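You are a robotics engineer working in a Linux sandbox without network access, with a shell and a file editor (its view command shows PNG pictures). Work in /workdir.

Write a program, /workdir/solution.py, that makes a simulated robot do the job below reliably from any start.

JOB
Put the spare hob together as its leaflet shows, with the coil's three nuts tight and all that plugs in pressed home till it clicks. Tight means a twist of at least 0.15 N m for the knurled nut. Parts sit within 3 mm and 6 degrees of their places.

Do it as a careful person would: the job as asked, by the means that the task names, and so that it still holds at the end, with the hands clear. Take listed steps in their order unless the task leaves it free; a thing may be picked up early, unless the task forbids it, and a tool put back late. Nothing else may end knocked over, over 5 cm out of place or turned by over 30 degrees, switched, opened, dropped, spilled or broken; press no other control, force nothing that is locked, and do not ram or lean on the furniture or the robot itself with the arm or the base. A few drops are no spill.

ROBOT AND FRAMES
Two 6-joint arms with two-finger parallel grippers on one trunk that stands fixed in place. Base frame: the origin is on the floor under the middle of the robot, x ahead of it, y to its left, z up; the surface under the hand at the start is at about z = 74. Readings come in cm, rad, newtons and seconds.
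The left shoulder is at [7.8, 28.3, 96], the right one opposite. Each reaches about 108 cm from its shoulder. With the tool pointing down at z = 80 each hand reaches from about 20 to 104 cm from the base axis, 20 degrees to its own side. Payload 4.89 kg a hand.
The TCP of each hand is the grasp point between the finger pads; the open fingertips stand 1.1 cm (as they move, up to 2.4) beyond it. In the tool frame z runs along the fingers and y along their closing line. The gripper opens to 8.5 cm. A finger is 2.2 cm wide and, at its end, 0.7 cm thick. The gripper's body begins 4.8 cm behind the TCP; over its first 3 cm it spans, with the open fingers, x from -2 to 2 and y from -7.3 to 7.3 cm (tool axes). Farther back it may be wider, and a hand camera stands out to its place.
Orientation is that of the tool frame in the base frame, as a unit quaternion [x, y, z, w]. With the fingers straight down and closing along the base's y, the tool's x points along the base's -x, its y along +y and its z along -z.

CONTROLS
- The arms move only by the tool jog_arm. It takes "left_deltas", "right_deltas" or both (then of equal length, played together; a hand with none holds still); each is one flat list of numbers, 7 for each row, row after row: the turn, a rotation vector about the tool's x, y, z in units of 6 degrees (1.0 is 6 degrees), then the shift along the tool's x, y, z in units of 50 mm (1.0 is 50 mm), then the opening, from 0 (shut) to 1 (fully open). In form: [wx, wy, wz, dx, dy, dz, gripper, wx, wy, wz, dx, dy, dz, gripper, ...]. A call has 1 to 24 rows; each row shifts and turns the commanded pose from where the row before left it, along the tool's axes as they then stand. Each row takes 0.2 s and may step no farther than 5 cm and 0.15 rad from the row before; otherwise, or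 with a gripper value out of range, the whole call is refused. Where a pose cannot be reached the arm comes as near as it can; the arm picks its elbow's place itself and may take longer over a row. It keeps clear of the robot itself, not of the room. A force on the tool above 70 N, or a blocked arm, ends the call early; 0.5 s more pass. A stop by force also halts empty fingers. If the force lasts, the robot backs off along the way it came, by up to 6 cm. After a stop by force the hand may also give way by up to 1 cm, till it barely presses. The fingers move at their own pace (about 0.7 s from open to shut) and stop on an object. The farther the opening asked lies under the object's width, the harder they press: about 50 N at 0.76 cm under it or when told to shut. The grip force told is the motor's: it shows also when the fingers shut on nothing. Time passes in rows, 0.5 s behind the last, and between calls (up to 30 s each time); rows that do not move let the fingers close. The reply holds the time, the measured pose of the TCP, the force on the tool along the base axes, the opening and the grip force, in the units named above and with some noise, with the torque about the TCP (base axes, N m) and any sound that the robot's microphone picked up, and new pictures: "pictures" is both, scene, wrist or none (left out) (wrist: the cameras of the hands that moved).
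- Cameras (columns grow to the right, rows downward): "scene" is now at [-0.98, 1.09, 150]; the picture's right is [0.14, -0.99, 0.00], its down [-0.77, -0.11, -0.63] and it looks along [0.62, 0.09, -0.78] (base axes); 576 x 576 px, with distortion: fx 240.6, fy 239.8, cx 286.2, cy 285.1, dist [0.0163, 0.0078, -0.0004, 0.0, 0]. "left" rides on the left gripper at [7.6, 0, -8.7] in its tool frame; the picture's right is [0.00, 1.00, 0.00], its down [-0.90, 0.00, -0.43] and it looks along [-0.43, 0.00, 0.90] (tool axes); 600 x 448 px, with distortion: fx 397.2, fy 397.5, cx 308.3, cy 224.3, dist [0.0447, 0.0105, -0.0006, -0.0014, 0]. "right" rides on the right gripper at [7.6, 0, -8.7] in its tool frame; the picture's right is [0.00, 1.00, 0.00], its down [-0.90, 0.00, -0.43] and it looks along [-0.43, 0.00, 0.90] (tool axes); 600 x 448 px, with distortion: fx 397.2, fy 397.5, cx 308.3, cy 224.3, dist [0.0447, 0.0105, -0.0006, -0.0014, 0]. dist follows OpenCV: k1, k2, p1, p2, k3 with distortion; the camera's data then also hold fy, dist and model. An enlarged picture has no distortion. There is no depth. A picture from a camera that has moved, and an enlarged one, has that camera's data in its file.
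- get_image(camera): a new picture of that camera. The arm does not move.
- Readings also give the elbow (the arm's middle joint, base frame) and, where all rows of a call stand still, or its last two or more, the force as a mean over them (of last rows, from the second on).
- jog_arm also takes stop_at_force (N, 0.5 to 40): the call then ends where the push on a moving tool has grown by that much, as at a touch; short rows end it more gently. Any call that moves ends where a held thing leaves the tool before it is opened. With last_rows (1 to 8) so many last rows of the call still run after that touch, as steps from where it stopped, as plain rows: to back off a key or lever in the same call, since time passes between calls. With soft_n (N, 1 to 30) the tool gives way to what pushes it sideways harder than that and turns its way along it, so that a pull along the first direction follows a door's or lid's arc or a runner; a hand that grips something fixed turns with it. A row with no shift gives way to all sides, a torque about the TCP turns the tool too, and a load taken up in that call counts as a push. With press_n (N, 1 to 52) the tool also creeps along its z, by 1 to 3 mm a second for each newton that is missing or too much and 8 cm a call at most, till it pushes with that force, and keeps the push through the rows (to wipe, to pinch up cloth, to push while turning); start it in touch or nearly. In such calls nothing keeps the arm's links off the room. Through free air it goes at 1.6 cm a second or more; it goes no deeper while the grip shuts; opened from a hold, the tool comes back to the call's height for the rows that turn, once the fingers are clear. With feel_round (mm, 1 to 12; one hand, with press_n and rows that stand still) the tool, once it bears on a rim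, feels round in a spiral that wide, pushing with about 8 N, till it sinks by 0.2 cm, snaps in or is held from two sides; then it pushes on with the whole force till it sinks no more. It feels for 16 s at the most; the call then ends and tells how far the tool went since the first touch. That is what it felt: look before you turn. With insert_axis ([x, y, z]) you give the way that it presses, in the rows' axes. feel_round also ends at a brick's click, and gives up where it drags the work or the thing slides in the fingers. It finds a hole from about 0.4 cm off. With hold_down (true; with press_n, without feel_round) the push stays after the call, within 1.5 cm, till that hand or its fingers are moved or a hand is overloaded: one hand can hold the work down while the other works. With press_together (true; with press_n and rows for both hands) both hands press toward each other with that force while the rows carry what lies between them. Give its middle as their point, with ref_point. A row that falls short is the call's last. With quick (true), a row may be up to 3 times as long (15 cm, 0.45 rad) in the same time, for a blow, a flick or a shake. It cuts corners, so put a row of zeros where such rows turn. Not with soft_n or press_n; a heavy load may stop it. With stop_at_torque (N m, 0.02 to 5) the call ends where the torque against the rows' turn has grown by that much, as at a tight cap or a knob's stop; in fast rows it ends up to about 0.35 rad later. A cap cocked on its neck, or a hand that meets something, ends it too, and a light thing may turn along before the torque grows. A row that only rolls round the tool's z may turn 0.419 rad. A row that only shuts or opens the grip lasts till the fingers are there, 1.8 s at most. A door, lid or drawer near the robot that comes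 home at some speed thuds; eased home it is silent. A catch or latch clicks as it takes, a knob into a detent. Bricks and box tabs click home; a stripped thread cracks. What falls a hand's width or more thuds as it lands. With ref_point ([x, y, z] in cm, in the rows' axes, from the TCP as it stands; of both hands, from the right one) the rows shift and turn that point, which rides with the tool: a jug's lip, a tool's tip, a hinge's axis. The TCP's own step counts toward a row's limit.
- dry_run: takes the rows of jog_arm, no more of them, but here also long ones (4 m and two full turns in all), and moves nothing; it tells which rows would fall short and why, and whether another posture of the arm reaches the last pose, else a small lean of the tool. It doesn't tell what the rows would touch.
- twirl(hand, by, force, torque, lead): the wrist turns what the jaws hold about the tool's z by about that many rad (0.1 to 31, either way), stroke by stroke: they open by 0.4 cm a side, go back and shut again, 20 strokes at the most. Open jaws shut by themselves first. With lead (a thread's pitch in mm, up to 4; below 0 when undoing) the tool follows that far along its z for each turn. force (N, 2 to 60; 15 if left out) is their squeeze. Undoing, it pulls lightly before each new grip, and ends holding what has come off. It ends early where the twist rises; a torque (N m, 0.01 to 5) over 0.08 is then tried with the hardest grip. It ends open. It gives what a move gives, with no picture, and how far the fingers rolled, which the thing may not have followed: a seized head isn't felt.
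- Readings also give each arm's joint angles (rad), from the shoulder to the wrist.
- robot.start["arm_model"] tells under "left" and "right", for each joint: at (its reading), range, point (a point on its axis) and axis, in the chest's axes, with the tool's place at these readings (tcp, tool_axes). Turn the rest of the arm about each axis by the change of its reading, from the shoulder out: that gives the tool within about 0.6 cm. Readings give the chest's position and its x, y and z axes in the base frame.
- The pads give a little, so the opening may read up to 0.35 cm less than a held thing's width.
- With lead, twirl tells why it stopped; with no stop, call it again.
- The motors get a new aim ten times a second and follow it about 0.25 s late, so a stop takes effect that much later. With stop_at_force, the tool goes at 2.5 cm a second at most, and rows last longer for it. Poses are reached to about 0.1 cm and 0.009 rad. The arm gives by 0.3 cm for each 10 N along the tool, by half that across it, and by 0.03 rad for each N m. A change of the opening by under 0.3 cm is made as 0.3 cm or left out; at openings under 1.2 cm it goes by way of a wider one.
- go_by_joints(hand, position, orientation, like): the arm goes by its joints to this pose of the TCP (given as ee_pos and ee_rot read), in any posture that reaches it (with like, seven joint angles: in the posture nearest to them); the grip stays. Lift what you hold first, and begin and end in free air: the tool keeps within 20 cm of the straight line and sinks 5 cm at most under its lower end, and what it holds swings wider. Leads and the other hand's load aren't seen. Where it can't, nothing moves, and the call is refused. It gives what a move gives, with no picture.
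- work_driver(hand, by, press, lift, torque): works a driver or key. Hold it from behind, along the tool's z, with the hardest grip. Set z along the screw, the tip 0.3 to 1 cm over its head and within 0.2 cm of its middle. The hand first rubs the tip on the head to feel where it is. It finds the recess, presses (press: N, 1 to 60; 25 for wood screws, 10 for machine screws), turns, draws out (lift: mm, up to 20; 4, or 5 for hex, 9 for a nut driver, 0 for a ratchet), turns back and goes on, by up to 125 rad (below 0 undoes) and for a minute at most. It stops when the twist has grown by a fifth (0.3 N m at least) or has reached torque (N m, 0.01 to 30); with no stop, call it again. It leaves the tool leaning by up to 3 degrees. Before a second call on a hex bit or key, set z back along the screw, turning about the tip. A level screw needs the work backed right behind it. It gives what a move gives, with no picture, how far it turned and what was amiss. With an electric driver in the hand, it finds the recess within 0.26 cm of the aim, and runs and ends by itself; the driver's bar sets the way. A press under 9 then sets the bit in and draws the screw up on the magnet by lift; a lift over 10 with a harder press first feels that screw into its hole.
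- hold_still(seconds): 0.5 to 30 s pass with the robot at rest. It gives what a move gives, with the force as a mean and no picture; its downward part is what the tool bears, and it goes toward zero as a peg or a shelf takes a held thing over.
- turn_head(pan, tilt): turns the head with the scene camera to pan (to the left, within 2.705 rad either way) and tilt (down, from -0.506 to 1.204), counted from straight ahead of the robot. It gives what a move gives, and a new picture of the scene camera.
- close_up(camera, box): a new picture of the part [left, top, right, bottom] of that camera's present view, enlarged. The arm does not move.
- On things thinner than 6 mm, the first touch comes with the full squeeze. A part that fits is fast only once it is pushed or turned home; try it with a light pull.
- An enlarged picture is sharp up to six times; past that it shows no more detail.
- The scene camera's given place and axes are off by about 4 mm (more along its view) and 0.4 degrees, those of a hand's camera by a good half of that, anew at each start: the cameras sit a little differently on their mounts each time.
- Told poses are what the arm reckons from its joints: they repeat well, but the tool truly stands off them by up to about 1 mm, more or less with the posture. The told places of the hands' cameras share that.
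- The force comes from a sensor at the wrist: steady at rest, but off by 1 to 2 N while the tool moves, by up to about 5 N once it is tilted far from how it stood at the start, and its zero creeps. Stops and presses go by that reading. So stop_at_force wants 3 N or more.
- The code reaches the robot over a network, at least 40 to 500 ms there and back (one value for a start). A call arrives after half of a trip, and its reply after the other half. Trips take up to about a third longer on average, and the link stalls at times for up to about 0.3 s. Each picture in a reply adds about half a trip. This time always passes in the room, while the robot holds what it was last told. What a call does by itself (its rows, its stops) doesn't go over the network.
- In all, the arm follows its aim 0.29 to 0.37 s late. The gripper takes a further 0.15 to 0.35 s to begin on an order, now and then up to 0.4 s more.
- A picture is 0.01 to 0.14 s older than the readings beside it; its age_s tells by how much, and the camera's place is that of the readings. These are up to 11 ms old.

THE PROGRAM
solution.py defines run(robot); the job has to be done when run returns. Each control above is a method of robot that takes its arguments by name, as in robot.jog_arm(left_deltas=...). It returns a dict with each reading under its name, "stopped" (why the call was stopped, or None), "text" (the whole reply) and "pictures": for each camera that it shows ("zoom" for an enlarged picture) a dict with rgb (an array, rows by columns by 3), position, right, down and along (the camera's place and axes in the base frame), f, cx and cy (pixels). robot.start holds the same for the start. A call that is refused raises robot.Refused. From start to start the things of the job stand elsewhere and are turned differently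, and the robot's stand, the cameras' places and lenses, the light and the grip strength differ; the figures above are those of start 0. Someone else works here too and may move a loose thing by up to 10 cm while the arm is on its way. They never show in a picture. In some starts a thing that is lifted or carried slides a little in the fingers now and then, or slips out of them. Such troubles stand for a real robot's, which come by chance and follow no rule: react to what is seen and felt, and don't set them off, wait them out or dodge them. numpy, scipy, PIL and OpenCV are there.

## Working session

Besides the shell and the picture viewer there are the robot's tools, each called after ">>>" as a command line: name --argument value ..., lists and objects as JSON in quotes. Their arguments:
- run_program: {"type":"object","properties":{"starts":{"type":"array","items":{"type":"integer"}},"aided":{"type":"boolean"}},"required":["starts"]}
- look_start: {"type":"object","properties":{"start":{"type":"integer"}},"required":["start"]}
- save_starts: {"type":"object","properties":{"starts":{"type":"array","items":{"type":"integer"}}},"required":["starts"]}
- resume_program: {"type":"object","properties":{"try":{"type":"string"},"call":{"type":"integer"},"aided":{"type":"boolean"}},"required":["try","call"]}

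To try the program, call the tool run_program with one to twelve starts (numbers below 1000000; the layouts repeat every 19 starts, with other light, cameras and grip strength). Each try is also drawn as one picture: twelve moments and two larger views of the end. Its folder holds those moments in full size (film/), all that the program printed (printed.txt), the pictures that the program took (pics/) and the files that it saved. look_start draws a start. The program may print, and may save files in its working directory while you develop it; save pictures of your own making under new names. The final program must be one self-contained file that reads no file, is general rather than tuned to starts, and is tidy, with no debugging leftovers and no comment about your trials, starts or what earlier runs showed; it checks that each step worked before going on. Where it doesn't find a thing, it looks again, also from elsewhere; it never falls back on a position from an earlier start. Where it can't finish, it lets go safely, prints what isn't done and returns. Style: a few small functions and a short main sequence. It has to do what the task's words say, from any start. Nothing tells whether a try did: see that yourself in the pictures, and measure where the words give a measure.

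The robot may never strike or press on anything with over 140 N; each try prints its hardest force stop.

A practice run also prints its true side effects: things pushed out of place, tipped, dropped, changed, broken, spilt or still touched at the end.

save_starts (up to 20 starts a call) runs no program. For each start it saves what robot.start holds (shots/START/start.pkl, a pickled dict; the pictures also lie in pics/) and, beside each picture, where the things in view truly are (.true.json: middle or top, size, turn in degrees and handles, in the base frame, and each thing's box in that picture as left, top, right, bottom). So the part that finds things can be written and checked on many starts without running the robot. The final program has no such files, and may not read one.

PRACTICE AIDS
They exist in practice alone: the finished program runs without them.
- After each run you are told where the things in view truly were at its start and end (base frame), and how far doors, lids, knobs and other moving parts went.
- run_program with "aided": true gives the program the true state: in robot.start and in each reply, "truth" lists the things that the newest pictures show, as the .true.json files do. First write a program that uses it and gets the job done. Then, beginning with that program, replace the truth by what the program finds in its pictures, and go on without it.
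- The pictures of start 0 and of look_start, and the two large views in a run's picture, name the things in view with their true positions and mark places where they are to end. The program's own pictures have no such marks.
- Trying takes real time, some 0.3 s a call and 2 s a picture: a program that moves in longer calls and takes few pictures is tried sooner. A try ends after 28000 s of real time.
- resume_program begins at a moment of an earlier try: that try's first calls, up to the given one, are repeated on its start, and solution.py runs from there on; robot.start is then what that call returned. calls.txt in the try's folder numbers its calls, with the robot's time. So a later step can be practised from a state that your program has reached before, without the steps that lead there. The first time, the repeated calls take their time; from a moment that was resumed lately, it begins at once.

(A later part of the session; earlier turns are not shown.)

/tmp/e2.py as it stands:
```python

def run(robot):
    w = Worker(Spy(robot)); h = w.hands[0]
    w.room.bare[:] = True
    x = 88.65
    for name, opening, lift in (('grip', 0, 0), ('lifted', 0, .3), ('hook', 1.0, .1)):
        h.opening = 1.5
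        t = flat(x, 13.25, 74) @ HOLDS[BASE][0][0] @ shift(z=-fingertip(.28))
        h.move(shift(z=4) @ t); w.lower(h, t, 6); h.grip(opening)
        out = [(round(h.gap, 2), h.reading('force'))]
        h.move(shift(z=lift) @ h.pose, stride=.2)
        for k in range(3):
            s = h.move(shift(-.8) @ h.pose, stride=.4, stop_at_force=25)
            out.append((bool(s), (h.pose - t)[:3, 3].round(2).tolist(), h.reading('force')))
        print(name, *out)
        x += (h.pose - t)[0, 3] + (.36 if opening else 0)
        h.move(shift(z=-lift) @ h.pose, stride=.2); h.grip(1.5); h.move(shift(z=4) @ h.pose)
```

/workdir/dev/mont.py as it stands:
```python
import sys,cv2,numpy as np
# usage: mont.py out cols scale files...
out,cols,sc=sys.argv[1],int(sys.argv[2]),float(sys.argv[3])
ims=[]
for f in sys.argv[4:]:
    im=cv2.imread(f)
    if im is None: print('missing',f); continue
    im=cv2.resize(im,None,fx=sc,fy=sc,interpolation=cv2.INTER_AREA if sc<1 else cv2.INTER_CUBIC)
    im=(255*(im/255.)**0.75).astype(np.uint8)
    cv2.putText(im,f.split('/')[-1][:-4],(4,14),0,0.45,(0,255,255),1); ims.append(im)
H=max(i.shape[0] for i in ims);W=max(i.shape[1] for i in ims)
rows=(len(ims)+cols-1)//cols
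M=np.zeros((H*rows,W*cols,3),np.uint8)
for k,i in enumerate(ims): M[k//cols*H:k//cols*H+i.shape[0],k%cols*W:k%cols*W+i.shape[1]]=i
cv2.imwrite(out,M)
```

View /workdir/runs/037_start63/film.png

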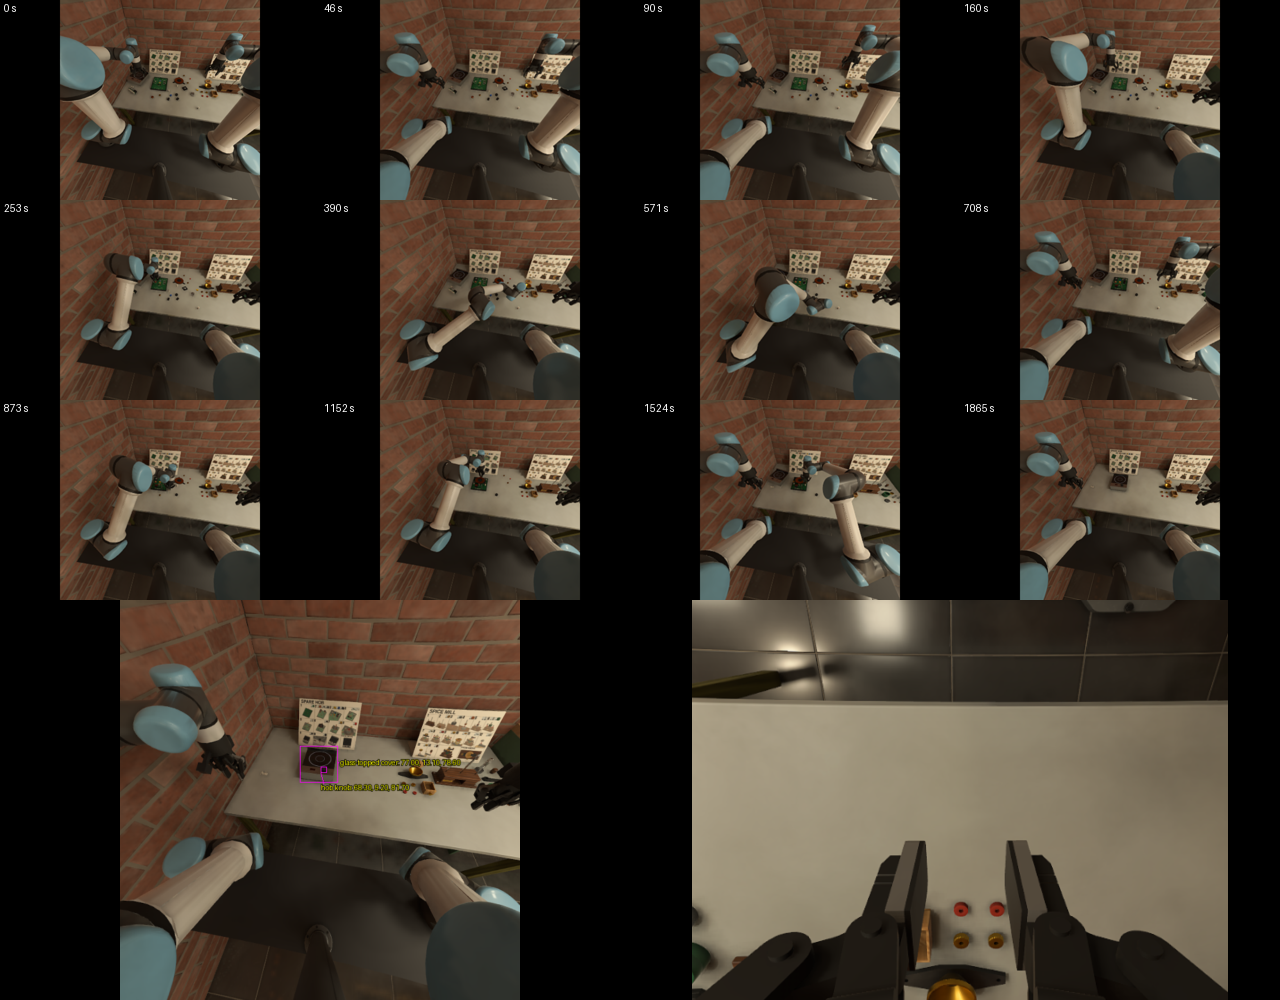

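```bash
cd /workdir; ls runs/037_start63 | head; cat runs/037_start63/printed.txt; tail -60 runs/037_start63/calls.txt | cut -c1-170; cp solution.py tmp/solution_037.py
```

```text
calls.txt
film
film.png
pics
printed.txt
solution.py
Trying again: the knob does not sit right.
The hob is put together.
817 1746.7 s jog_arm
818 1749.1 s jog_arm
819 1749.4 s close_up
820 1751.3 s jog_arm
821 1754.9 s jog_arm
822 1755.2 s close_up
823 1755.8 s close_up
824 1757.5 s jog_arm
825 1759.0 s jog_arm
826 1760.7 s jog_arm
827 1762.5 s jog_arm
828 1765.0 s jog_arm
829 1768.8 s jog_arm
830 1774.5 s jog_arm
831 1776.0 s jog_arm
832 1777.9 s jog_arm
833 1780.3 s jog_arm
834 1783.4 s jog_arm
835 1785.2 s jog_arm
836 1788.3 s jog_arm
837 1790.0 s jog_arm
838 1791.5 s jog_arm
839 1793.5 s jog_arm
840 1793.8 s close_up
841 1794.5 s close_up
842 1796.7 s jog_arm
843 1798.2 s jog_arm
844 1800.1 s jog_arm
845 1800.4 s close_up
846 1800.9 s close_up
847 1805.1 s jog_arm
848 1805.4 s close_up
849 1805.8 s close_up
850 1812.0 s jog_arm
851 1813.6 s jog_arm
852 1813.9 s close_up
853 1814.4 s close_up
854 1823.5 s jog_arm
855 1823.8 s close_up
856 1826.0 s jog_arm
857 1828.0 s jog_arm
858 1830.1 s jog_arm
859 1832.5 s jog_arm
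860 1832.8 s close_up
861 1834.8 s jog_arm
862 1837.2 s jog_arm
863 1837.6 s close_up
864 1838.1 s close_up
865 1839.7 s jog_arm
866 1840.8 s jog_arm
867 1842.3 s jog_arm
868 1844.0 s jog_arm
869 1847.5 s jog_arm
870 1848.9 s jog_arm
871 1850.7 s jog_arm
872 1853.2 s jog_arm
873 1857.1 s jog_arm
874 1859.3 s jog_arm
875 1860.8 s jog_arm
876 1864.4 s jog_arm
```

```bash
cd /workdir && cat dev/pic.py; python3 dev/pic.py 037_start63 805 864 5 0.55; ls runs/037_start63/pics | tail -60 | grep png | tr '\n' ' '
```

```text
# pic.py RUN firstcall lastcall [cols scale]: montage of the close-ups taken by these calls
import sys,glob,subprocess
d=glob.glob(f'/workdir/runs/{sys.argv[1]}*')[0]
calls=[int(l.split()[0]) for l in open(d+'/calls.txt') if 'close_up' in l]
pics=sorted(glob.glob(d+'/pics/*_zoom.png'),key=lambda f:int(f.split('/')[-1].split('_')[0]))
print(len(calls),len(pics))
sel=[p for c,p in zip(calls,pics) if int(sys.argv[2])<=c<=int(sys.argv[3])]
print([p.split('/')[-1][:-9] for p in sel])
subprocess.run(['python3','/workdir/dev/mont.py','/workdir/tmp/a.png',*(sys.argv[4:] or ['4','0.5']),*sel])
352 352
['879', '880', '882', '887', '890', '891', '908', '909', '913', '914', '916', '917', '921', '922', '924', '929', '932', '933']
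807_zoom.png 808_zoom.png 822_zoom.png 829_zoom.png 838_zoom.png 843_zoom.png 846_zoom.png 847_zoom.png 856_zoom.png 861_zoom.png 864_zoom.png 865_zoom.png 879_zoom.png 880_zoom.png 882_zoom.png 887_zoom.png 890_zoom.png 891_zoom.png 908_zoom.png 909_zoom.png 913_zoom.png 914_zoom.png 916_zoom.png 917_zoom.png 921_zoom.png 922_zoom.png 924_zoom.png 929_zoom.png 932_zoom.png 933_zoom.png 
```

View /workdir/tmp/a.png

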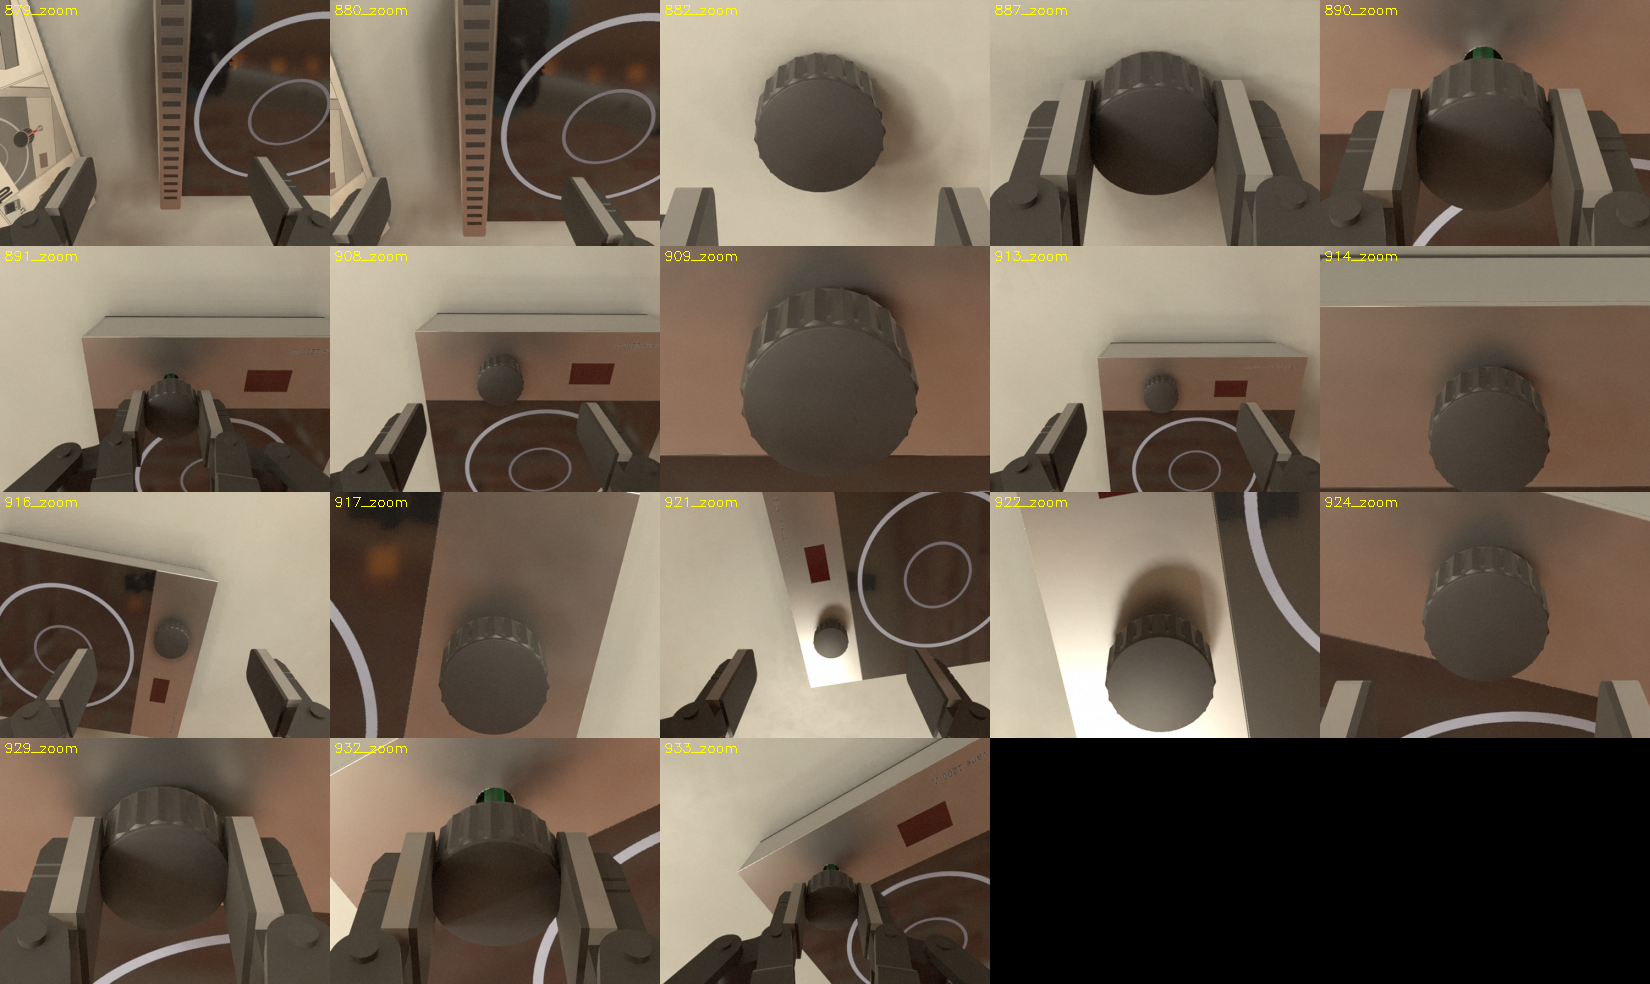

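>>> run_program --starts '[65,66,67,68,69,70,71,72]'

```text
start 65: the program ran to its end; ended at 1699 s after 837 calls; force stops 0; side effects: none; picture: runs/038_start65/film.png
truly, at the start (base frame, cm): fan middle [89.5, -19.8, 74.7], turned 165.0 degrees; heat sink middle [50.7, 10.0, 75.2], turned -155.0 degrees; copper choke middle [58.6, 15.7, 74.7], turned -173.0 degrees; copper coil middle [80.1, -2.2, 74.9], turned -73.0 degrees; white spacer middle [62.6, -15.0, 75.4], turned -116.0 degrees; white spacer middle [98.0, -15.6, 75.4], turned 38.0 degrees; white spacer middle [58.5, 2.1, 75.4], turned 169.0 degrees; glass-topped cover middle [90.5, 51.8, 77.7], turned 2.0 degrees; black capacitor middle [55.7, -3.3, 74.8], turned 81.0 degrees; black capacitor middle [57.6, -12.0, 74.8], turned -3.0 degrees; blue relay middle [60.1, 29.6, 74.9], turned -9.0 degrees; yellow filter middle [68.3, -25.0, 74.6], turned 142.0 degrees; fuse middle [70.8, 57.8, 75.2], turned -90.0 degrees; control board middle [68.4, 41.5, 75.2], turned -5.0 degrees; knurled nut middle [99.6, 6.1, 74.7], turned -140.0 degrees; knurled nut middle [96.9, 12.4, 74.7], turned -98.0 degrees
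truly, at the end (base frame, cm): heat sink middle [80.8, 5.3, 76.3], turned 69.0 degrees; copper choke middle [78.3, 18.8, 75.8], turned 156.0 degrees; copper coil middle [77.8, 12.5, 78.7], turned -111.0 degrees; white spacer middle [69.8, 7.5, 76.5], turned -145.0 degrees; glass-topped cover middle [75.7, 27.9, 80.1], turned -11.0 degrees; black capacitor middle [76.7, 6.5, 76.2], turned 68.0 degrees; blue relay middle [79.9, 11.7, 76.0], turned -111.0 degrees; fuse middle [71.8, 14.8, 76.5], turned 69.0 degrees; control board middle [66.6, 16.9, 78.6], turned -111.0 degrees; knurled nut middle [69.8, 7.6, 79.0], turned -146.0 degrees; knurled nut middle [83.8, 10.2, 79.0], turned -25.0 degrees; red heat sensor middle [76.8, 12.8, 79.6], turned -95.0 degrees; hob knob middle [50.5, 1.5, 74.9], turned 3.0 degrees
Looking again: the hands cannot get the cover to its place.
Trying again: something slipped out of the left hand.
Stopped: the cover is nowhere to be seen. Not put in: cover, knob.

start 66: the program ran to its end; ended at 1645 s after 790 calls; force stops 0; side effects: none; picture: runs/038_start66/film.png
truly, at the start (base frame, cm): fan middle [97.5, -27.7, 74.7], turned 119.0 degrees; heat sink middle [55.5, -29.7, 75.2], turned -176.0 degrees; copper choke middle [67.9, 31.4, 74.7], turned 65.0 degrees; copper coil middle [93.8, -9.4, 74.9], turned -89.0 degrees; white spacer middle [75.5, -24.5, 75.4], turned -37.0 degrees; white spacer middle [67.1, -17.1, 75.4], turned -114.0 degrees; white spacer middle [64.4, -23.5, 75.4], turned 136.0 degrees; glass-topped cover middle [88.1, 42.8, 77.7], turned -73.0 degrees; black capacitor middle [83.8, -22.9, 74.8], turned 133.0 degrees; black capacitor middle [80.7, -29.3, 74.8], turned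 -62.0 degrees; blue relay middle [100.0, 4.4, 74.9], turned 156.0 degrees; yellow filter middle [55.4, -5.0, 74.6], turned 158.0 degrees; fuse middle [70.8, 47.8, 75.2], turned -90.0 degrees; control board middle [57.0, 35.2, 75.2], turned -107.0 degrees; knurled nut middle [74.7, -18.9, 74.7], turned -39.0 degrees; knurled nut middle [71.1, -25.9, 74.7], turned -79.0 degrees
truly, at the end (base frame, cm): copper choke middle [81.2, 19.2, 75.8], turned 163.0 degrees; copper coil middle [83.1, 13.3, 78.7], turned -90.0 degrees; white spacer middle [77.4, 20.8, 76.5], turned -115.0 degrees; glass-topped cover middle [79.7, 13.3, 78.6], turned -90.0 degrees; black capacitor middle [84.2, 7.3, 76.2], turned -90.0 degrees; blue relay middle [85.3, 13.3, 76.0], turned 90.0 degrees; yellow filter middle [81.2, 13.3, 76.0], turned 90.0 degrees; fuse middle [76.6, 13.2, 76.6], turned 90.0 degrees; control board middle [71.0, 13.3, 78.6], turned -90.0 degrees; knurled nut middle [77.4, 5.8, 79.0], turned -66.0 degrees; knurled nut middle [89.5, 13.3, 79.0], turned -35.0 degrees; red heat sensor middle [82.1, 13.3, 79.6], turned 105.0 degrees; hob knob middle [71.0, 9.3, 81.7], turned 16.0 degrees
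Trying again: something slipped out of the left hand.
Trying again: something slipped out of the left hand.
Trying again: something slipped out of the left hand.
The hob is put together.

start 67: the program ran to its end; ended at 1706 s after 745 calls; force stops 0; side effects: none; picture: runs/038_start67/film.png
truly, at the start (base frame, cm): fan middle [82.3, -27.1, 74.7], turned 114.0 degrees; heat sink middle [55.4, -22.0, 75.2], turned -16.0 degrees; copper choke middle [95.0, 6.9, 74.7], turned -29.0 degrees; copper coil middle [88.5, -9.2, 74.9], turned -90.0 degrees; white spacer middle [101.5, -30.2, 75.4], turned -104.0 degrees; white spacer middle [55.9, -30.9, 75.4], turned -155.0 degrees; white spacer middle [78.5, -4.6, 75.4], turned 129.0 degrees; glass-topped cover middle [81.3, 38.7, 77.7], turned -100.0 degrees; black capacitor middle [65.5, -3.7, 74.8], turned 7.0 degrees; black capacitor middle [73.1, -23.3, 74.8], turned -95.0 degrees; blue relay middle [59.7, 15.8, 74.9], turned 17.0 degrees; yellow filter middle [67.3, -11.5, 74.6], turned 24.0 degrees; fuse middle [65.8, 47.8, 75.2], turned -90.0 degrees; control board middle [57.1, 25.6, 75.2], turned 114.0 degrees; knurled nut middle [77.1, -9.8, 74.7], turned 169.0 degrees; knurled nut middle [99.5, -18.7, 74.7], turned 145.0 degrees
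truly, at the end (base frame, cm): copper coil middle [80.6, 13.2, 78.7], turned -90.0 degrees; glass-topped cover middle [77.2, 13.2, 78.6], turned -90.0 degrees; blue relay middle [82.8, 13.2, 76.0], turned -90.0 degrees; fuse middle [74.1, 13.1, 76.5], turned 90.0 degrees; control board middle [68.5, 13.2, 78.6], turned -90.0 degrees; hob knob middle [68.5, 9.2, 81.7], turned 156.0 degrees
The hob is put together.

start 68: the program ran to its end; ended at 1426 s after 685 calls; force stops 0; side effects: none; picture: runs/038_start68/film.png
truly, at the start (base frame, cm): fan middle [40.7, -25.6, 74.7], turned -112.0 degrees; heat sink middle [67.0, -4.7, 75.2], turned 47.0 degrees; copper choke middle [57.9, -26.1, 74.7], turned -100.0 degrees; copper coil middle [83.9, -11.0, 74.9], turned -90.0 degrees; white spacer middle [71.6, -32.7, 75.4], turned -177.0 degrees; white spacer middle [60.4, -4.3, 75.4], turned 131.0 degrees; white spacer middle [73.9, -5.3, 75.4], turned -177.0 degrees; glass-topped cover middle [79.9, 41.8, 77.7], turned 169.0 degrees; black capacitor middle [52.8, 22.7, 74.8], turned -14.0 degrees; black capacitor middle [59.2, -18.3, 74.8], turned 117.0 degrees; blue relay middle [67.0, -18.1, 74.9], turned -142.0 degrees; yellow filter middle [47.3, 13.1, 74.6], turned 5.0 degrees; fuse middle [60.8, 47.8, 75.2], turned -90.0 degrees; control board middle [54.5, 34.6, 75.2], turned 150.0 degrees; knurled nut middle [56.8, 9.4, 74.7], turned 80.0 degrees; knurled nut middle [88.8, 3.9, 74.7], turned -23.0 degrees
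truly, at the end (base frame, cm): glass-topped cover middle [71.9, 13.3, 78.6], turned -90.0 degrees; fuse middle [69.0, 13.4, 76.5], turned -90.0 degrees; control board middle [63.4, 13.4, 78.6], turned -90.0 degrees; knurled nut middle [81.9, 13.4, 79.0], turned 63.0 degrees; knurled nut middle [69.8, 20.9, 79.0], turned -37.0 degrees; hob knob middle [63.3, 9.4, 81.7], turned -180.0 degrees; red fibre washer middle [60.0, -45.7, 74.4], turned -90.0 degrees; red fibre washer middle [60.0, -40.2, 74.4], turned -90.0 degrees; mill drawer middle [63.2, -53.2, 75.9], turned -90.0 degrees
Trying again: the hand does not hold the choke.
The hob is put together.

start 69: the program ran to its end; ended at 1568 s after 747 calls; force stops 0; side effects: none; picture: runs/038_start69/film.png
truly, at the start (base frame, cm): fan middle [66.9, -22.8, 74.7], turned -178.0 degrees; heat sink middle [38.5, -3.8, 75.2], turned 118.0 degrees; copper choke middle [49.6, 14.7, 74.7], turned -80.0 degrees; copper coil middle [78.7, -7.5, 74.9], turned -85.0 degrees; white spacer middle [58.5, -31.2, 75.4], turned 51.0 degrees; white spacer middle [46.8, 6.9, 75.4], turned 52.0 degrees; white spacer middle [60.1, -21.2, 75.4], turned -4.0 degrees; glass-topped cover middle [71.9, 40.7, 77.7], turned -86.0 degrees; black capacitor middle [81.8, -26.3, 74.8], turned 70.0 degrees; black capacitor middle [66.1, -31.4, 74.8], turned -13.0 degrees; blue relay middle [54.9, -7.1, 74.9], turned -142.0 degrees; yellow filter middle [60.2, -6.1, 74.6], turned -39.0 degrees; fuse middle [55.8, 47.8, 75.2], turned -90.0 degrees; control board middle [49.3, 29.5, 75.2], turned 98.0 degrees; knurled nut middle [76.4, -21.1, 74.7], turned -171.0 degrees; knurled nut middle [49.2, -22.1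, 74.7], turned 94.0 degrees
truly, at the end (base frame, cm): copper choke middle [68.6, 19.3, 75.8], turned -93.0 degrees; copper coil middle [70.4, 13.4, 78.7], turned -90.0 degrees; white spacer middle [76.8, 13.3, 76.5], turned 55.0 degrees; glass-topped cover middle [66.9, 13.4, 78.6], turned -90.0 degrees; blue relay middle [72.6, 13.4, 76.0], turned 90.0 degrees; yellow filter middle [68.5, 13.4, 76.0], turned -91.0 degrees; fuse middle [63.9, 13.4, 76.5], turned 90.0 degrees; control board middle [58.3, 13.5, 78.6], turned -91.0 degrees; red heat sensor middle [69.4, 13.4, 79.6], turned 112.0 degrees; hob knob middle [58.3, 9.5, 81.7], turned 11.0 degrees; red fibre washer middle [55.0, -45.7, 74.4], turned -90.0 degrees; red fibre washer middle [55.0, -40.2, 74.4], turned -90.0 degrees; mill drawer middle [58.2, -53.2, 75.9], turned -90.0 degrees; small thumb nut middle [61.0, -45.7, 74.7], turned -90.0 degrees; small thumb nut middle [61.0, -40.2, 74.7], turned -90.0 degrees
Trying again: the hand does not hold the relay.
Trying again: something slipped out of the left hand.
Trying again: something slipped out of the right hand.
The hob is put together.

start 70: the program ran to its end; ended at 1592 s after 759 calls; force stops 0; side effects: none; picture: runs/038_start70/film.png
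truly, at the start (base frame, cm): fan middle [88.2, -25.7, 74.7], turned -103.0 degrees; heat sink middle [56.0, -23.6, 75.2], turned -33.0 degrees; copper choke middle [52.1, -9.6, 74.7], turned 160.0 degrees; copper coil middle [87.0, -10.4, 74.9], turned -100.0 degrees; white spacer middle [60.6, 12.0, 75.4], turned 37.0 degrees; white spacer middle [54.2, 0.0, 75.4], turned -68.0 degrees; white spacer middle [60.7, -2.8, 75.4], turned -166.0 degrees; glass-topped cover middle [81.4, 42.6, 77.7], turned -20.0 degrees; black capacitor middle [60.5, 19.1, 74.8], turned -53.0 degrees; black capacitor middle [74.1, -23.5, 74.8], turned 81.0 degrees; blue relay middle [67.4, -31.6, 74.9], turned -10.0 degrees; yellow filter middle [75.2, -5.3, 74.6], turned -84.0 degrees; fuse middle [65.8, 47.8, 75.2], turned -90.0 degrees; control board middle [48.9, 30.4, 75.2], turned -163.0 degrees; knurled nut middle [68.1, -4.0, 74.7], turned -171.0 degrees; knurled nut middle [70.8, -18.4, 74.7], turned -31.0 degrees
truly, at the end (base frame, cm): white spacer middle [74.5, 5.8, 76.5], turned 29.0 degrees; glass-topped cover middle [76.8, 13.3, 78.6], turned -91.0 degrees; black capacitor middle [81.2, 7.3, 76.2], turned -91.0 degrees; fuse middle [73.8, 13.4, 76.5], turned -91.0 degrees; hob knob middle [68.1, 9.4, 81.7], turned 137.0 degrees
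Trying again: the cover is not where it was.
Trying again: something slipped out of the left hand.
The hob is put together.

start 71: the program ran to its end; ended at 1564 s after 790 calls; force stops 0; side effects: none; picture: runs/038_start71/film.png
truly, at the start (base frame, cm): fan middle [67.8, 1.2, 74.7], turned -36.0 degrees; heat sink middle [46.7, -6.5, 75.2], turned -153.0 degrees; copper choke middle [79.9, -26.3, 74.7], turned 120.0 degrees; copper coil middle [84.3, -4.6, 74.9], turned -94.0 degrees; white spacer middle [45.6, 4.0, 75.4], turned -102.0 degrees; white spacer middle [53.1, 8.0, 75.4], turned -73.0 degrees; white spacer middle [57.7, -18.8, 75.4], turned -119.0 degrees; glass-topped cover middle [76.9, 43.6, 77.7], turned 78.0 degrees; black capacitor middle [53.0, -15.0, 74.8], turned -112.0 degrees; black capacitor middle [76.1, -16.5, 74.8], turned 164.0 degrees; blue relay middle [89.3, 10.0, 74.9], turned 12.0 degrees; yellow filter middle [59.1, 2.6, 74.6], turned -1.0 degrees; control board middle [44.5, 26.3, 75.2], turned 119.0 degrees; knurled nut middle [97.6, -13.3, 74.7], turned 13.0 degrees; knurled nut middle [48.3, -20.8, 74.7], turned 23.0 degrees; knurled nut middle [60.9, -3.8, 74.7], turned 23.0 degrees
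truly, at the end (base frame, cm): glass-topped cover middle [71.8, 18.5, 78.6], turned -90.0 degrees; blue relay middle [77.5, 18.5, 76.0], turned -89.0 degrees; control board middle [63.3, 18.4, 78.6], turned -90.0 degrees; hob knob middle [63.3, 14.4, 81.7], turned 74.0 degrees; red fibre washer middle [60.0, -40.7, 74.4], turned -90.0 degrees; red fibre washer middle [60.0, -35.2, 74.4], turned -90.0 degrees; mill drawer middle [63.2, -48.2, 75.9], turned -90.0 degrees
Trying again: something slipped out of the left hand.
Trying again: the knob does not sit right.
The hob is put together.

start 72: the program ran to its end; ended at 1723 s after 788 calls; force stops 0; side effects: none; picture: runs/038_start72/film.png
truly, at the start (base frame, cm): fan middle [79.0, -8.1, 74.7], turned 80.0 degrees; heat sink middle [79.3, 2.6, 75.2], turned -83.0 degrees; copper choke middle [70.7, -11.7, 74.7], turned -108.0 degrees; copper coil middle [94.5, -3.2, 74.9], turned -87.0 degrees; white spacer middle [64.9, 15.4, 75.4], turned 60.0 degrees; white spacer middle [61.8, -10.8, 75.4], turned 138.0 degrees; white spacer middle [96.4, -32.7, 75.4], turned -122.0 degrees; glass-topped cover middle [86.0, 48.7, 77.7], turned -91.0 degrees; black capacitor middle [55.2, 5.0, 74.8], turned 122.0 degrees; black capacitor middle [77.8, -23.1, 74.8], turned 13.0 degrees; blue relay middle [74.0, 33.3, 74.9], turned 72.0 degrees; yellow filter middle [64.4, -16.0, 74.6], turned -73.0 degrees; fuse middle [70.8, 52.8, 75.2], turned -90.0 degrees; control board middle [55.5, 50.6, 75.2], turned 136.0 degrees; knurled nut middle [67.2, -21.5, 74.7], turned -110.0 degrees; knurled nut middle [83.2, -14.8, 74.7], turned -118.0 degrees
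truly, at the end (base frame, cm): copper coil middle [84.7, 18.3, 78.7], turned -90.0 degrees; white spacer middle [79.0, 10.7, 76.5], turned 57.0 degrees; glass-topped cover middle [81.3, 18.2, 78.6], turned -90.0 degrees; blue relay middle [86.9, 18.3, 76.0], turned 90.0 degrees; fuse middle [78.2, 18.2, 76.5], turned 90.0 degrees; control board middle [72.6, 18.2, 78.6], turned -90.0 degrees; hob knob middle [72.6, 14.2, 81.7], turned 136.0 degrees
Trying again: the hand does not hold the choke.
The hob is put together.
```

```bash
cd /workdir; cmp solution.py tmp/solution_037.py && echo same
grep -n "" runs/038_start65/calls.txt | sed -n 735,837p | awk '{printf "%s %s %s | ", $1,$2,$4} NR%6==0 {print ""}'
```

```text
same
735:735 1457.9 jog_arm | 736:736 1459.8 jog_arm | 737:737 1459.8 close_up | 738:738 1461.2 jog_arm | 739:739 1462.1 jog_arm | 740:740 1462.9 jog_arm | 
741:741 1464.6 jog_arm | 742:742 1466.2 jog_arm | 743:743 1468.5 jog_arm | 744:744 1468.5 close_up | 745:745 1470.0 jog_arm | 746:746 1474.8 jog_arm | 
747:747 1476.0 jog_arm | 748:748 1477.2 jog_arm | 749:749 1480.5 jog_arm | 750:750 1480.6 close_up | 751:751 1485.5 jog_arm | 752:752 1485.6 close_up | 
753:753 1492.6 jog_arm | 754:754 1494.0 jog_arm | 755:755 1494.1 close_up | 756:756 1499.3 jog_arm | 757:757 1499.3 close_up | 758:758 1499.4 close_up | 
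759:759 1503.2 jog_arm | 760:760 1503.3 close_up | 761:761 1503.3 close_up | 762:762 1509.2 jog_arm | 763:763 1510.6 jog_arm | 764:764 1510.6 close_up | 
765:765 1510.7 close_up | 766:766 1536.9 jog_arm | 767:767 1539.5 jog_arm | 768:768 1539.6 close_up | 769:769 1542.7 jog_arm | 770:770 1542.8 close_up | 
771:771 1545.6 jog_arm | 772:772 1545.7 close_up | 773:773 1549.2 jog_arm | 774:774 1549.2 close_up | 775:775 1552.1 jog_arm | 776:776 1552.2 close_up | 
777:777 1555.3 jog_arm | 778:778 1555.3 close_up | 779:779 1560.6 jog_arm | 780:780 1563.0 jog_arm | 781:781 1563.0 close_up | 782:782 1566.2 jog_arm | 
783:783 1566.2 close_up | 784:784 1569.2 jog_arm | 785:785 1569.2 close_up | 786:786 1573.7 jog_arm | 787:787 1573.8 close_up | 788:788 1580.7 jog_arm | 
789:789 1582.0 jog_arm | 790:790 1582.0 close_up | 791:791 1585.2 jog_arm | 792:792 1585.3 close_up | 793:793 1590.2 jog_arm | 794:794 1592.2 jog_arm | 
795:795 1592.3 close_up | 796:796 1595.3 jog_arm | 797:797 1595.4 close_up | 798:798 1598.1 jog_arm | 799:799 1598.2 close_up | 800:800 1601.6 jog_arm | 
801:801 1601.6 close_up | 802:802 1604.4 jog_arm | 803:803 1604.5 close_up | 804:804 1607.5 jog_arm | 805:805 1607.5 close_up | 806:806 1612.3 jog_arm | 
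807:807 1615.0 jog_arm | 808:808 1615.0 close_up | 809:809 1618.0 jog_arm | 810:810 1618.1 close_up | 811:811 1620.9 jog_arm | 812:812 1620.9 close_up | 
813:813 1625.5 jog_arm | 814:814 1625.6 close_up | 815:815 1632.3 jog_arm | 816:816 1634.4 jog_arm | 817:817 1634.4 close_up | 818:818 1637.6 jog_arm | 
819:819 1637.6 close_up | 820:820 1643.2 jog_arm | 821:821 1643.2 close_up | 822:822 1648.0 jog_arm | 823:823 1648.0 close_up | 824:824 1654.9 jog_arm | 
825:825 1656.3 jog_arm | 826:826 1656.4 close_up | 827:827 1661.5 jog_arm | 828:828 1661.6 close_up | 829:829 1661.7 close_up | 830:830 1665.6 jog_arm | 
831:831 1665.7 close_up | 832:832 1665.8 close_up | 833:833 1671.6 jog_arm | 834:834 1673.0 jog_arm | 835:835 1673.1 close_up | 836:836 1673.1 close_up | 
837:837 1698.8 jog_arm | 
```

View /workdir/runs/038_start65/film.png

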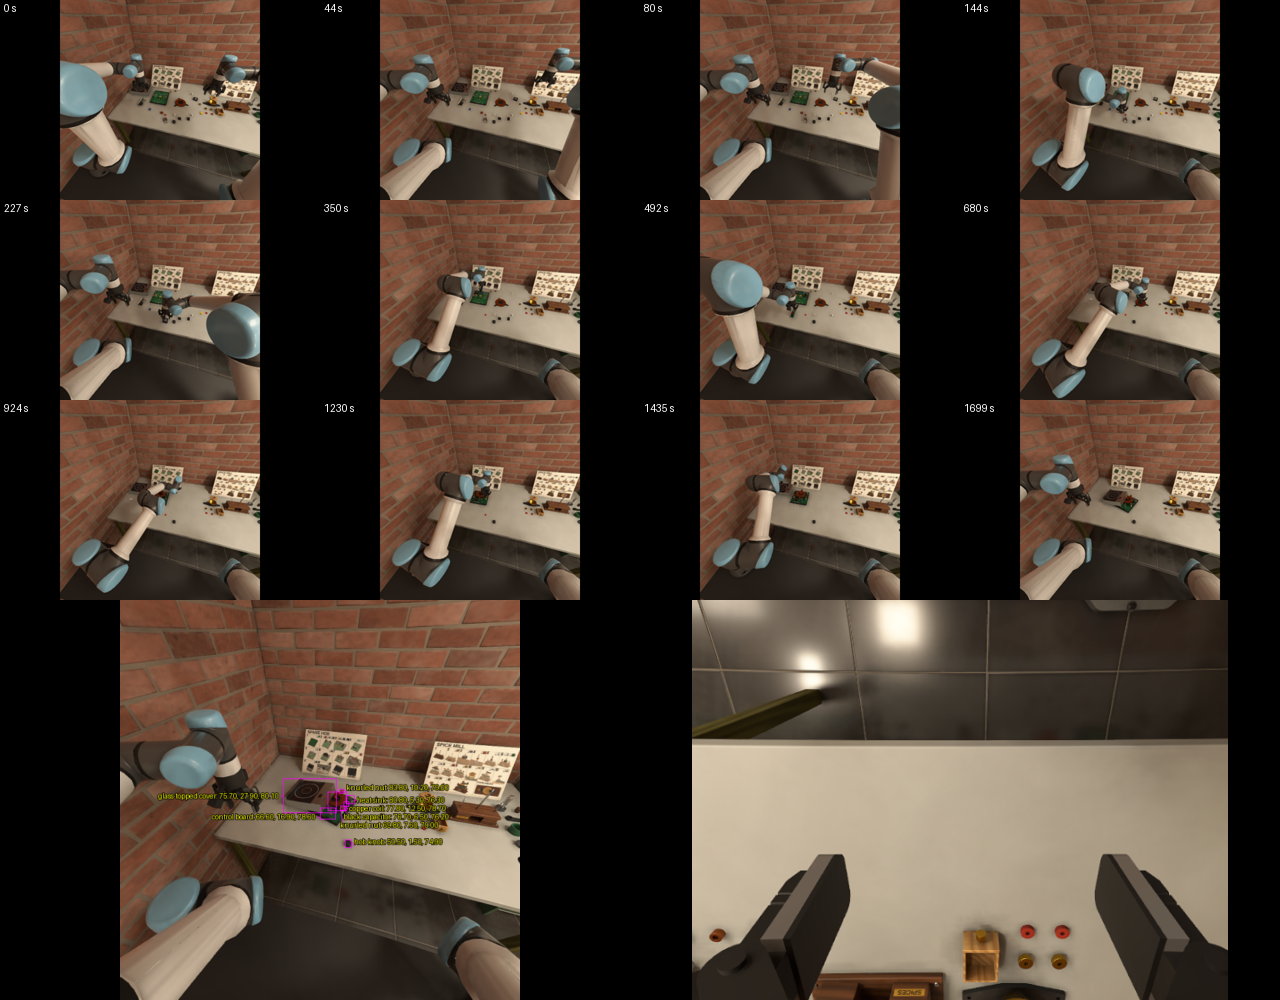

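```bash
cd /workdir && python3 dev/pic.py 038_start65 715 766 5 0.55; cat dev/st.py dev/dbg.py dev/e1.py dev/e2.py
```

```text
308 308
['785', '798', '805', '811', '813', '816', '818', '819', '821', '822', '826', '827']
# offline: loadstate(run, step) -> Worker with a dummy robot
exec(open('/workdir/dev/t_plan.py').read().split("if __name__")[0])
_src=open('/workdir/dev/dbg.py').read()
exec(_src[_src.index('class Spy'):])
class _R:
    start={f'{s}_{k}':v for s in ('left','right') for k,v in (('ee_pos',[0,0,0]),('ee_rot',[0,0,0,1]))}; Refused=Exception
def loadstate(run,step): return restore(_R(),glob.glob(f'/workdir/runs/{run}*/state_{step}.pkl')[0])
def told(m): return f"{m.hand.side[0].upper()}{['D','>','='][m.use]}{m.thing.kind.name[:5]} play{m.play} ({m.target[0,3]:.0f},{m.target[1,3]:.0f},up{m.target[2,2]:.0f}) tilt {tilt_of(m.thing.pose@m.grip):.0f}/{tilt_of(m.target@m.grip):.0f}"

# ---- debugging helpers
import pickle, os, time as _time
np.set_printoptions(precision=2, suppress=True, linewidth=170)
_n = [0]; TRUTH = []
def log(*words):
    with open('log.txt', 'a') as f: print(*[f'{w:.2f}' if isinstance(w, (float, np.floating)) else w for w in words], file=f)
def shot(name, view, *things):
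    _n[0] += 1
    im = (255 * (np.clip(view.rgb[:, :, ::-1], 0, 255) / 255.) ** .75).astype(np.uint8).copy()
    for t in things:
        for u in view.outline(t.kind.shape, t.pose)[1]: cv2.circle(im, tuple((u * 16).astype(int)), 13, (255, 0, 255), -1, cv2.LINE_AA, 4)
    cv2.imwrite(f's{_n[0]:03}_{name}.jpg', im)
    pickle.dump(dict(pose=view.pose, f=view.f, centre=view.centre, png=cv2.imencode('.png', view.rgb.astype(np.uint8))[1], screens=view.screens, things=[(t.kind.name, t.pose) for t in things]), open(f's{_n[0]:03}_{name}.pkl', 'wb'))
    log(f'  [s{_n[0]:03}]')
KN = {k.name: k for k in SMALL + LARGE + [FUSE]}
def loadroom(s):
    th, bare, known, wall, front = pickle.load(open(f'/workdir/tmp/room{s}.pkl', 'rb'))
    room = Room(); room.bare, room.known, room.wall, room.front = bare, known, wall, front
    room.things = [Thing(CRADLE, p @ shift(z=.88), sc) if n == 'cradle' else Thing(KN[n], p, sc) for n, p, sc in th]
    return room

class Spy:
    """counts calls, logs unusual reply lines"""
    def __init__(s, robot, n=0): s.r, s.n, s.start, s.Refused = robot, n, robot.start, robot.Refused
    def __getattr__(s, name):
        def call(**kw):
            rep = getattr(s.r, name)(**kw); s.n += 1
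            if rep.get('truth'): TRUTH.append(rep['truth']); del TRUTH[:-3]
            if name != 'close_up':
                odd = [l for l in rep['text'].split('\n') if l and not l.startswith(('time', 'left_', 'right_', 'chest', 'head pan', 'left joints', 'right joints')) and 'by as much as was asked' not in l and not l.startswith('stops so far')]
                if odd: log(f'   #{s.n}', name, ' / '.join(odd)[:330])
            return rep
        return call
def dump(w, tag):
    r = w.room
    d = dict(n=w.hands[0].robot.n, room={k: v for k, v in r.__dict__.items() if k not in ('things', 'counts', 'spot', 'dropped', 'missed')}, dropped={k.name: p for k, p in r.dropped.items()}, counts={k.name: v for k, v in r.counts.items()},
             things=[{**t.__dict__, 'kind': t.kind.name} for t in r.things],
             hands=[{k: v for k, v in h.__dict__.items() if k != 'robot'} for h in w.hands])
    for h in d['hands']: h['reply'] = {k: v for k, v in h['reply'].items() if k != 'pictures'}
    import gzip; pickle.dump(d, gzip.open(f'state_{tag}.pkl', 'wb', 1)); log(f'== state {tag} at call {d["n"]}')
def restore(robot, path):
    import gzip; d = pickle.load(gzip.open(path, 'rb'))
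    spy = Spy(robot, d['n']); spy.start = dict(robot.start, pictures={h['side']: h['lens'] for h in d['hands']})
    w = Worker(spy); w.room.__dict__.update(d['room']); w.room.counts = {KN[k]: v for k, v in d['counts'].items()}
    w.room.dropped = {KN[k]: np.eye(4) if isinstance(d['dropped'], list) else d['dropped'][k] for k in d.get('dropped', [])}
    for t in d['things']:
        th = Thing(None, None); th.__dict__.update(t); th.kind = KN[t['kind']]; w.room.things.append(th)
    for h, e in zip(w.hands, d['hands']): h.__dict__.update(e)
    w.base = next(t for t in w.room.things if t.kind is BASE); w.base.settle(UPRIGHT)
    return w

FROM = None
ONLY = range(19)
DROPS = 0
GROUPS = None
def run(robot):
    t0 = _time.time()
    if FROM: w = restore(robot, f'/workdir/runs/{FROM[0]}/state_{FROM[1]}.pkl')
    else: w = Worker(Spy(robot))
    rng = np.random.default_rng(int(robot.start['left_joint angles'][1] * 1e4 + robot.start['pictures']['left']['f'] * 100) if not FROM else 1)
    due = [False]; real = w.set_on
    def set_on(seat):
        if due[0]:
            due[0] = False; hand = w.load.hand; kind = w.load.thing.kind; big = kind in LARGE
            spot = w.base.pose @ seat
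            if rng.random() < .5:
                spot[:2, 3] = spot[:2, 3] + rng.uniform(-3, 3, 2) if big else apply(w.base.pose, [rng.uniform(-15, 6), rng.uniform(-11, 11), 0])[:2]
                spot[2, 3] = 75.1; high, tilt = 80, 0
            else:
                spot = w.load.thing.pose.copy(); high, tilt = rng.uniform(78, 82), rng.uniform(0, 40) * (not big)
            w.carry(spot); hand.move(shift(z=max(0, high - kind.bottom(hand.pose @ inv(w.load.grip)))) @ hand.pose @ turn(Y * tilt))
            hand.grip(hand.gap + 1.5); raise Slip('test drop')
        return real(seat)
    w.set_on = set_on
    def truth(kind):
        word = kind.name.split()[-1] if kind is not RED_CAP else 'sensor'
        log('TRUTH', {(t['name'], *t['centre'], t.get('yaw'), t.get('tilt')) for ts in TRUTH for t in ts if word in t['name']})
    spot = w.room.spot
    def told_spot(views, kind, *more):
        truth(kind); return spot(views, kind, *more)
    w.room.spot = told_spot
    hunt = w.hunt
    def told_hunt(kind, pose):
        c = _time.process_time(); hunt(kind, pose); truth(kind)
        log('HUNTED', round(_time.process_time() - c), [(*t.middle.round(1).tolist(), t.pose[2, :3].round(1).tolist(), round(float(t.score), 2)) for t in w.room.things if t.kind is kind and t.seat is None])
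    w.hunt = told_hunt
    i = -1; only, drops = ONLY, DROPS
    try:
        if not FROM: w.prepare()
        if GROUPS: only, drops = GROUPS(w)
        if drops: w.tighten = lambda hand, tool: [hand.order("twirl", hand=hand.side, by=4, lead=1.0, torque=0.25)] and True
        for i, step in enumerate(STEPS):
            if FROM and i < FROM[1] or i not in only: continue
            dump(w, i); log('real', round(_time.time() - t0), 'cpu', round(_time.process_time()))
            due[0] = rng.random() < drops
            w.install(step)
        dump(w, 19); print('ALL DONE')
    except (Trouble, Stuck) as e: print('GAVE UP', i, e); log('GAVE UP', i, e); dump(w, 'end')
    except robot.Refused as e: print('REFUSED', i, e); log('REFUSED', i, e)
    w.retire()

# natural runs with logs: the real run(), with state dumps
_run, _install, _hunt = run, Worker.install, Worker.hunt
def run(robot):
    global _t0; _t0 = _time.time()
    _run(Spy(robot))
def _told_install(w, step):
    dump(w, next(i for i, s in enumerate(STEPS) if s is step)); log('real', round(_time.time() - _t0), 'cpu', round(_time.process_time()))
    try: _install(w, step)
    except Exception as e: log('GAVE UP', e); dump(w, 'end'); raise
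def _told_hunt(w, kind, pose):
    c = _time.process_time(); _hunt(w, kind, pose)
    log('HUNTED', round(_time.process_time() - c), [(*t.middle.round(1).tolist(), t.pose[2, :3].round(1).tolist(), round(float(t.score), 2)) for t in w.room.things if t.kind is kind and t.seat is None])
Worker.install, Worker.hunt = _told_install, _told_hunt
```

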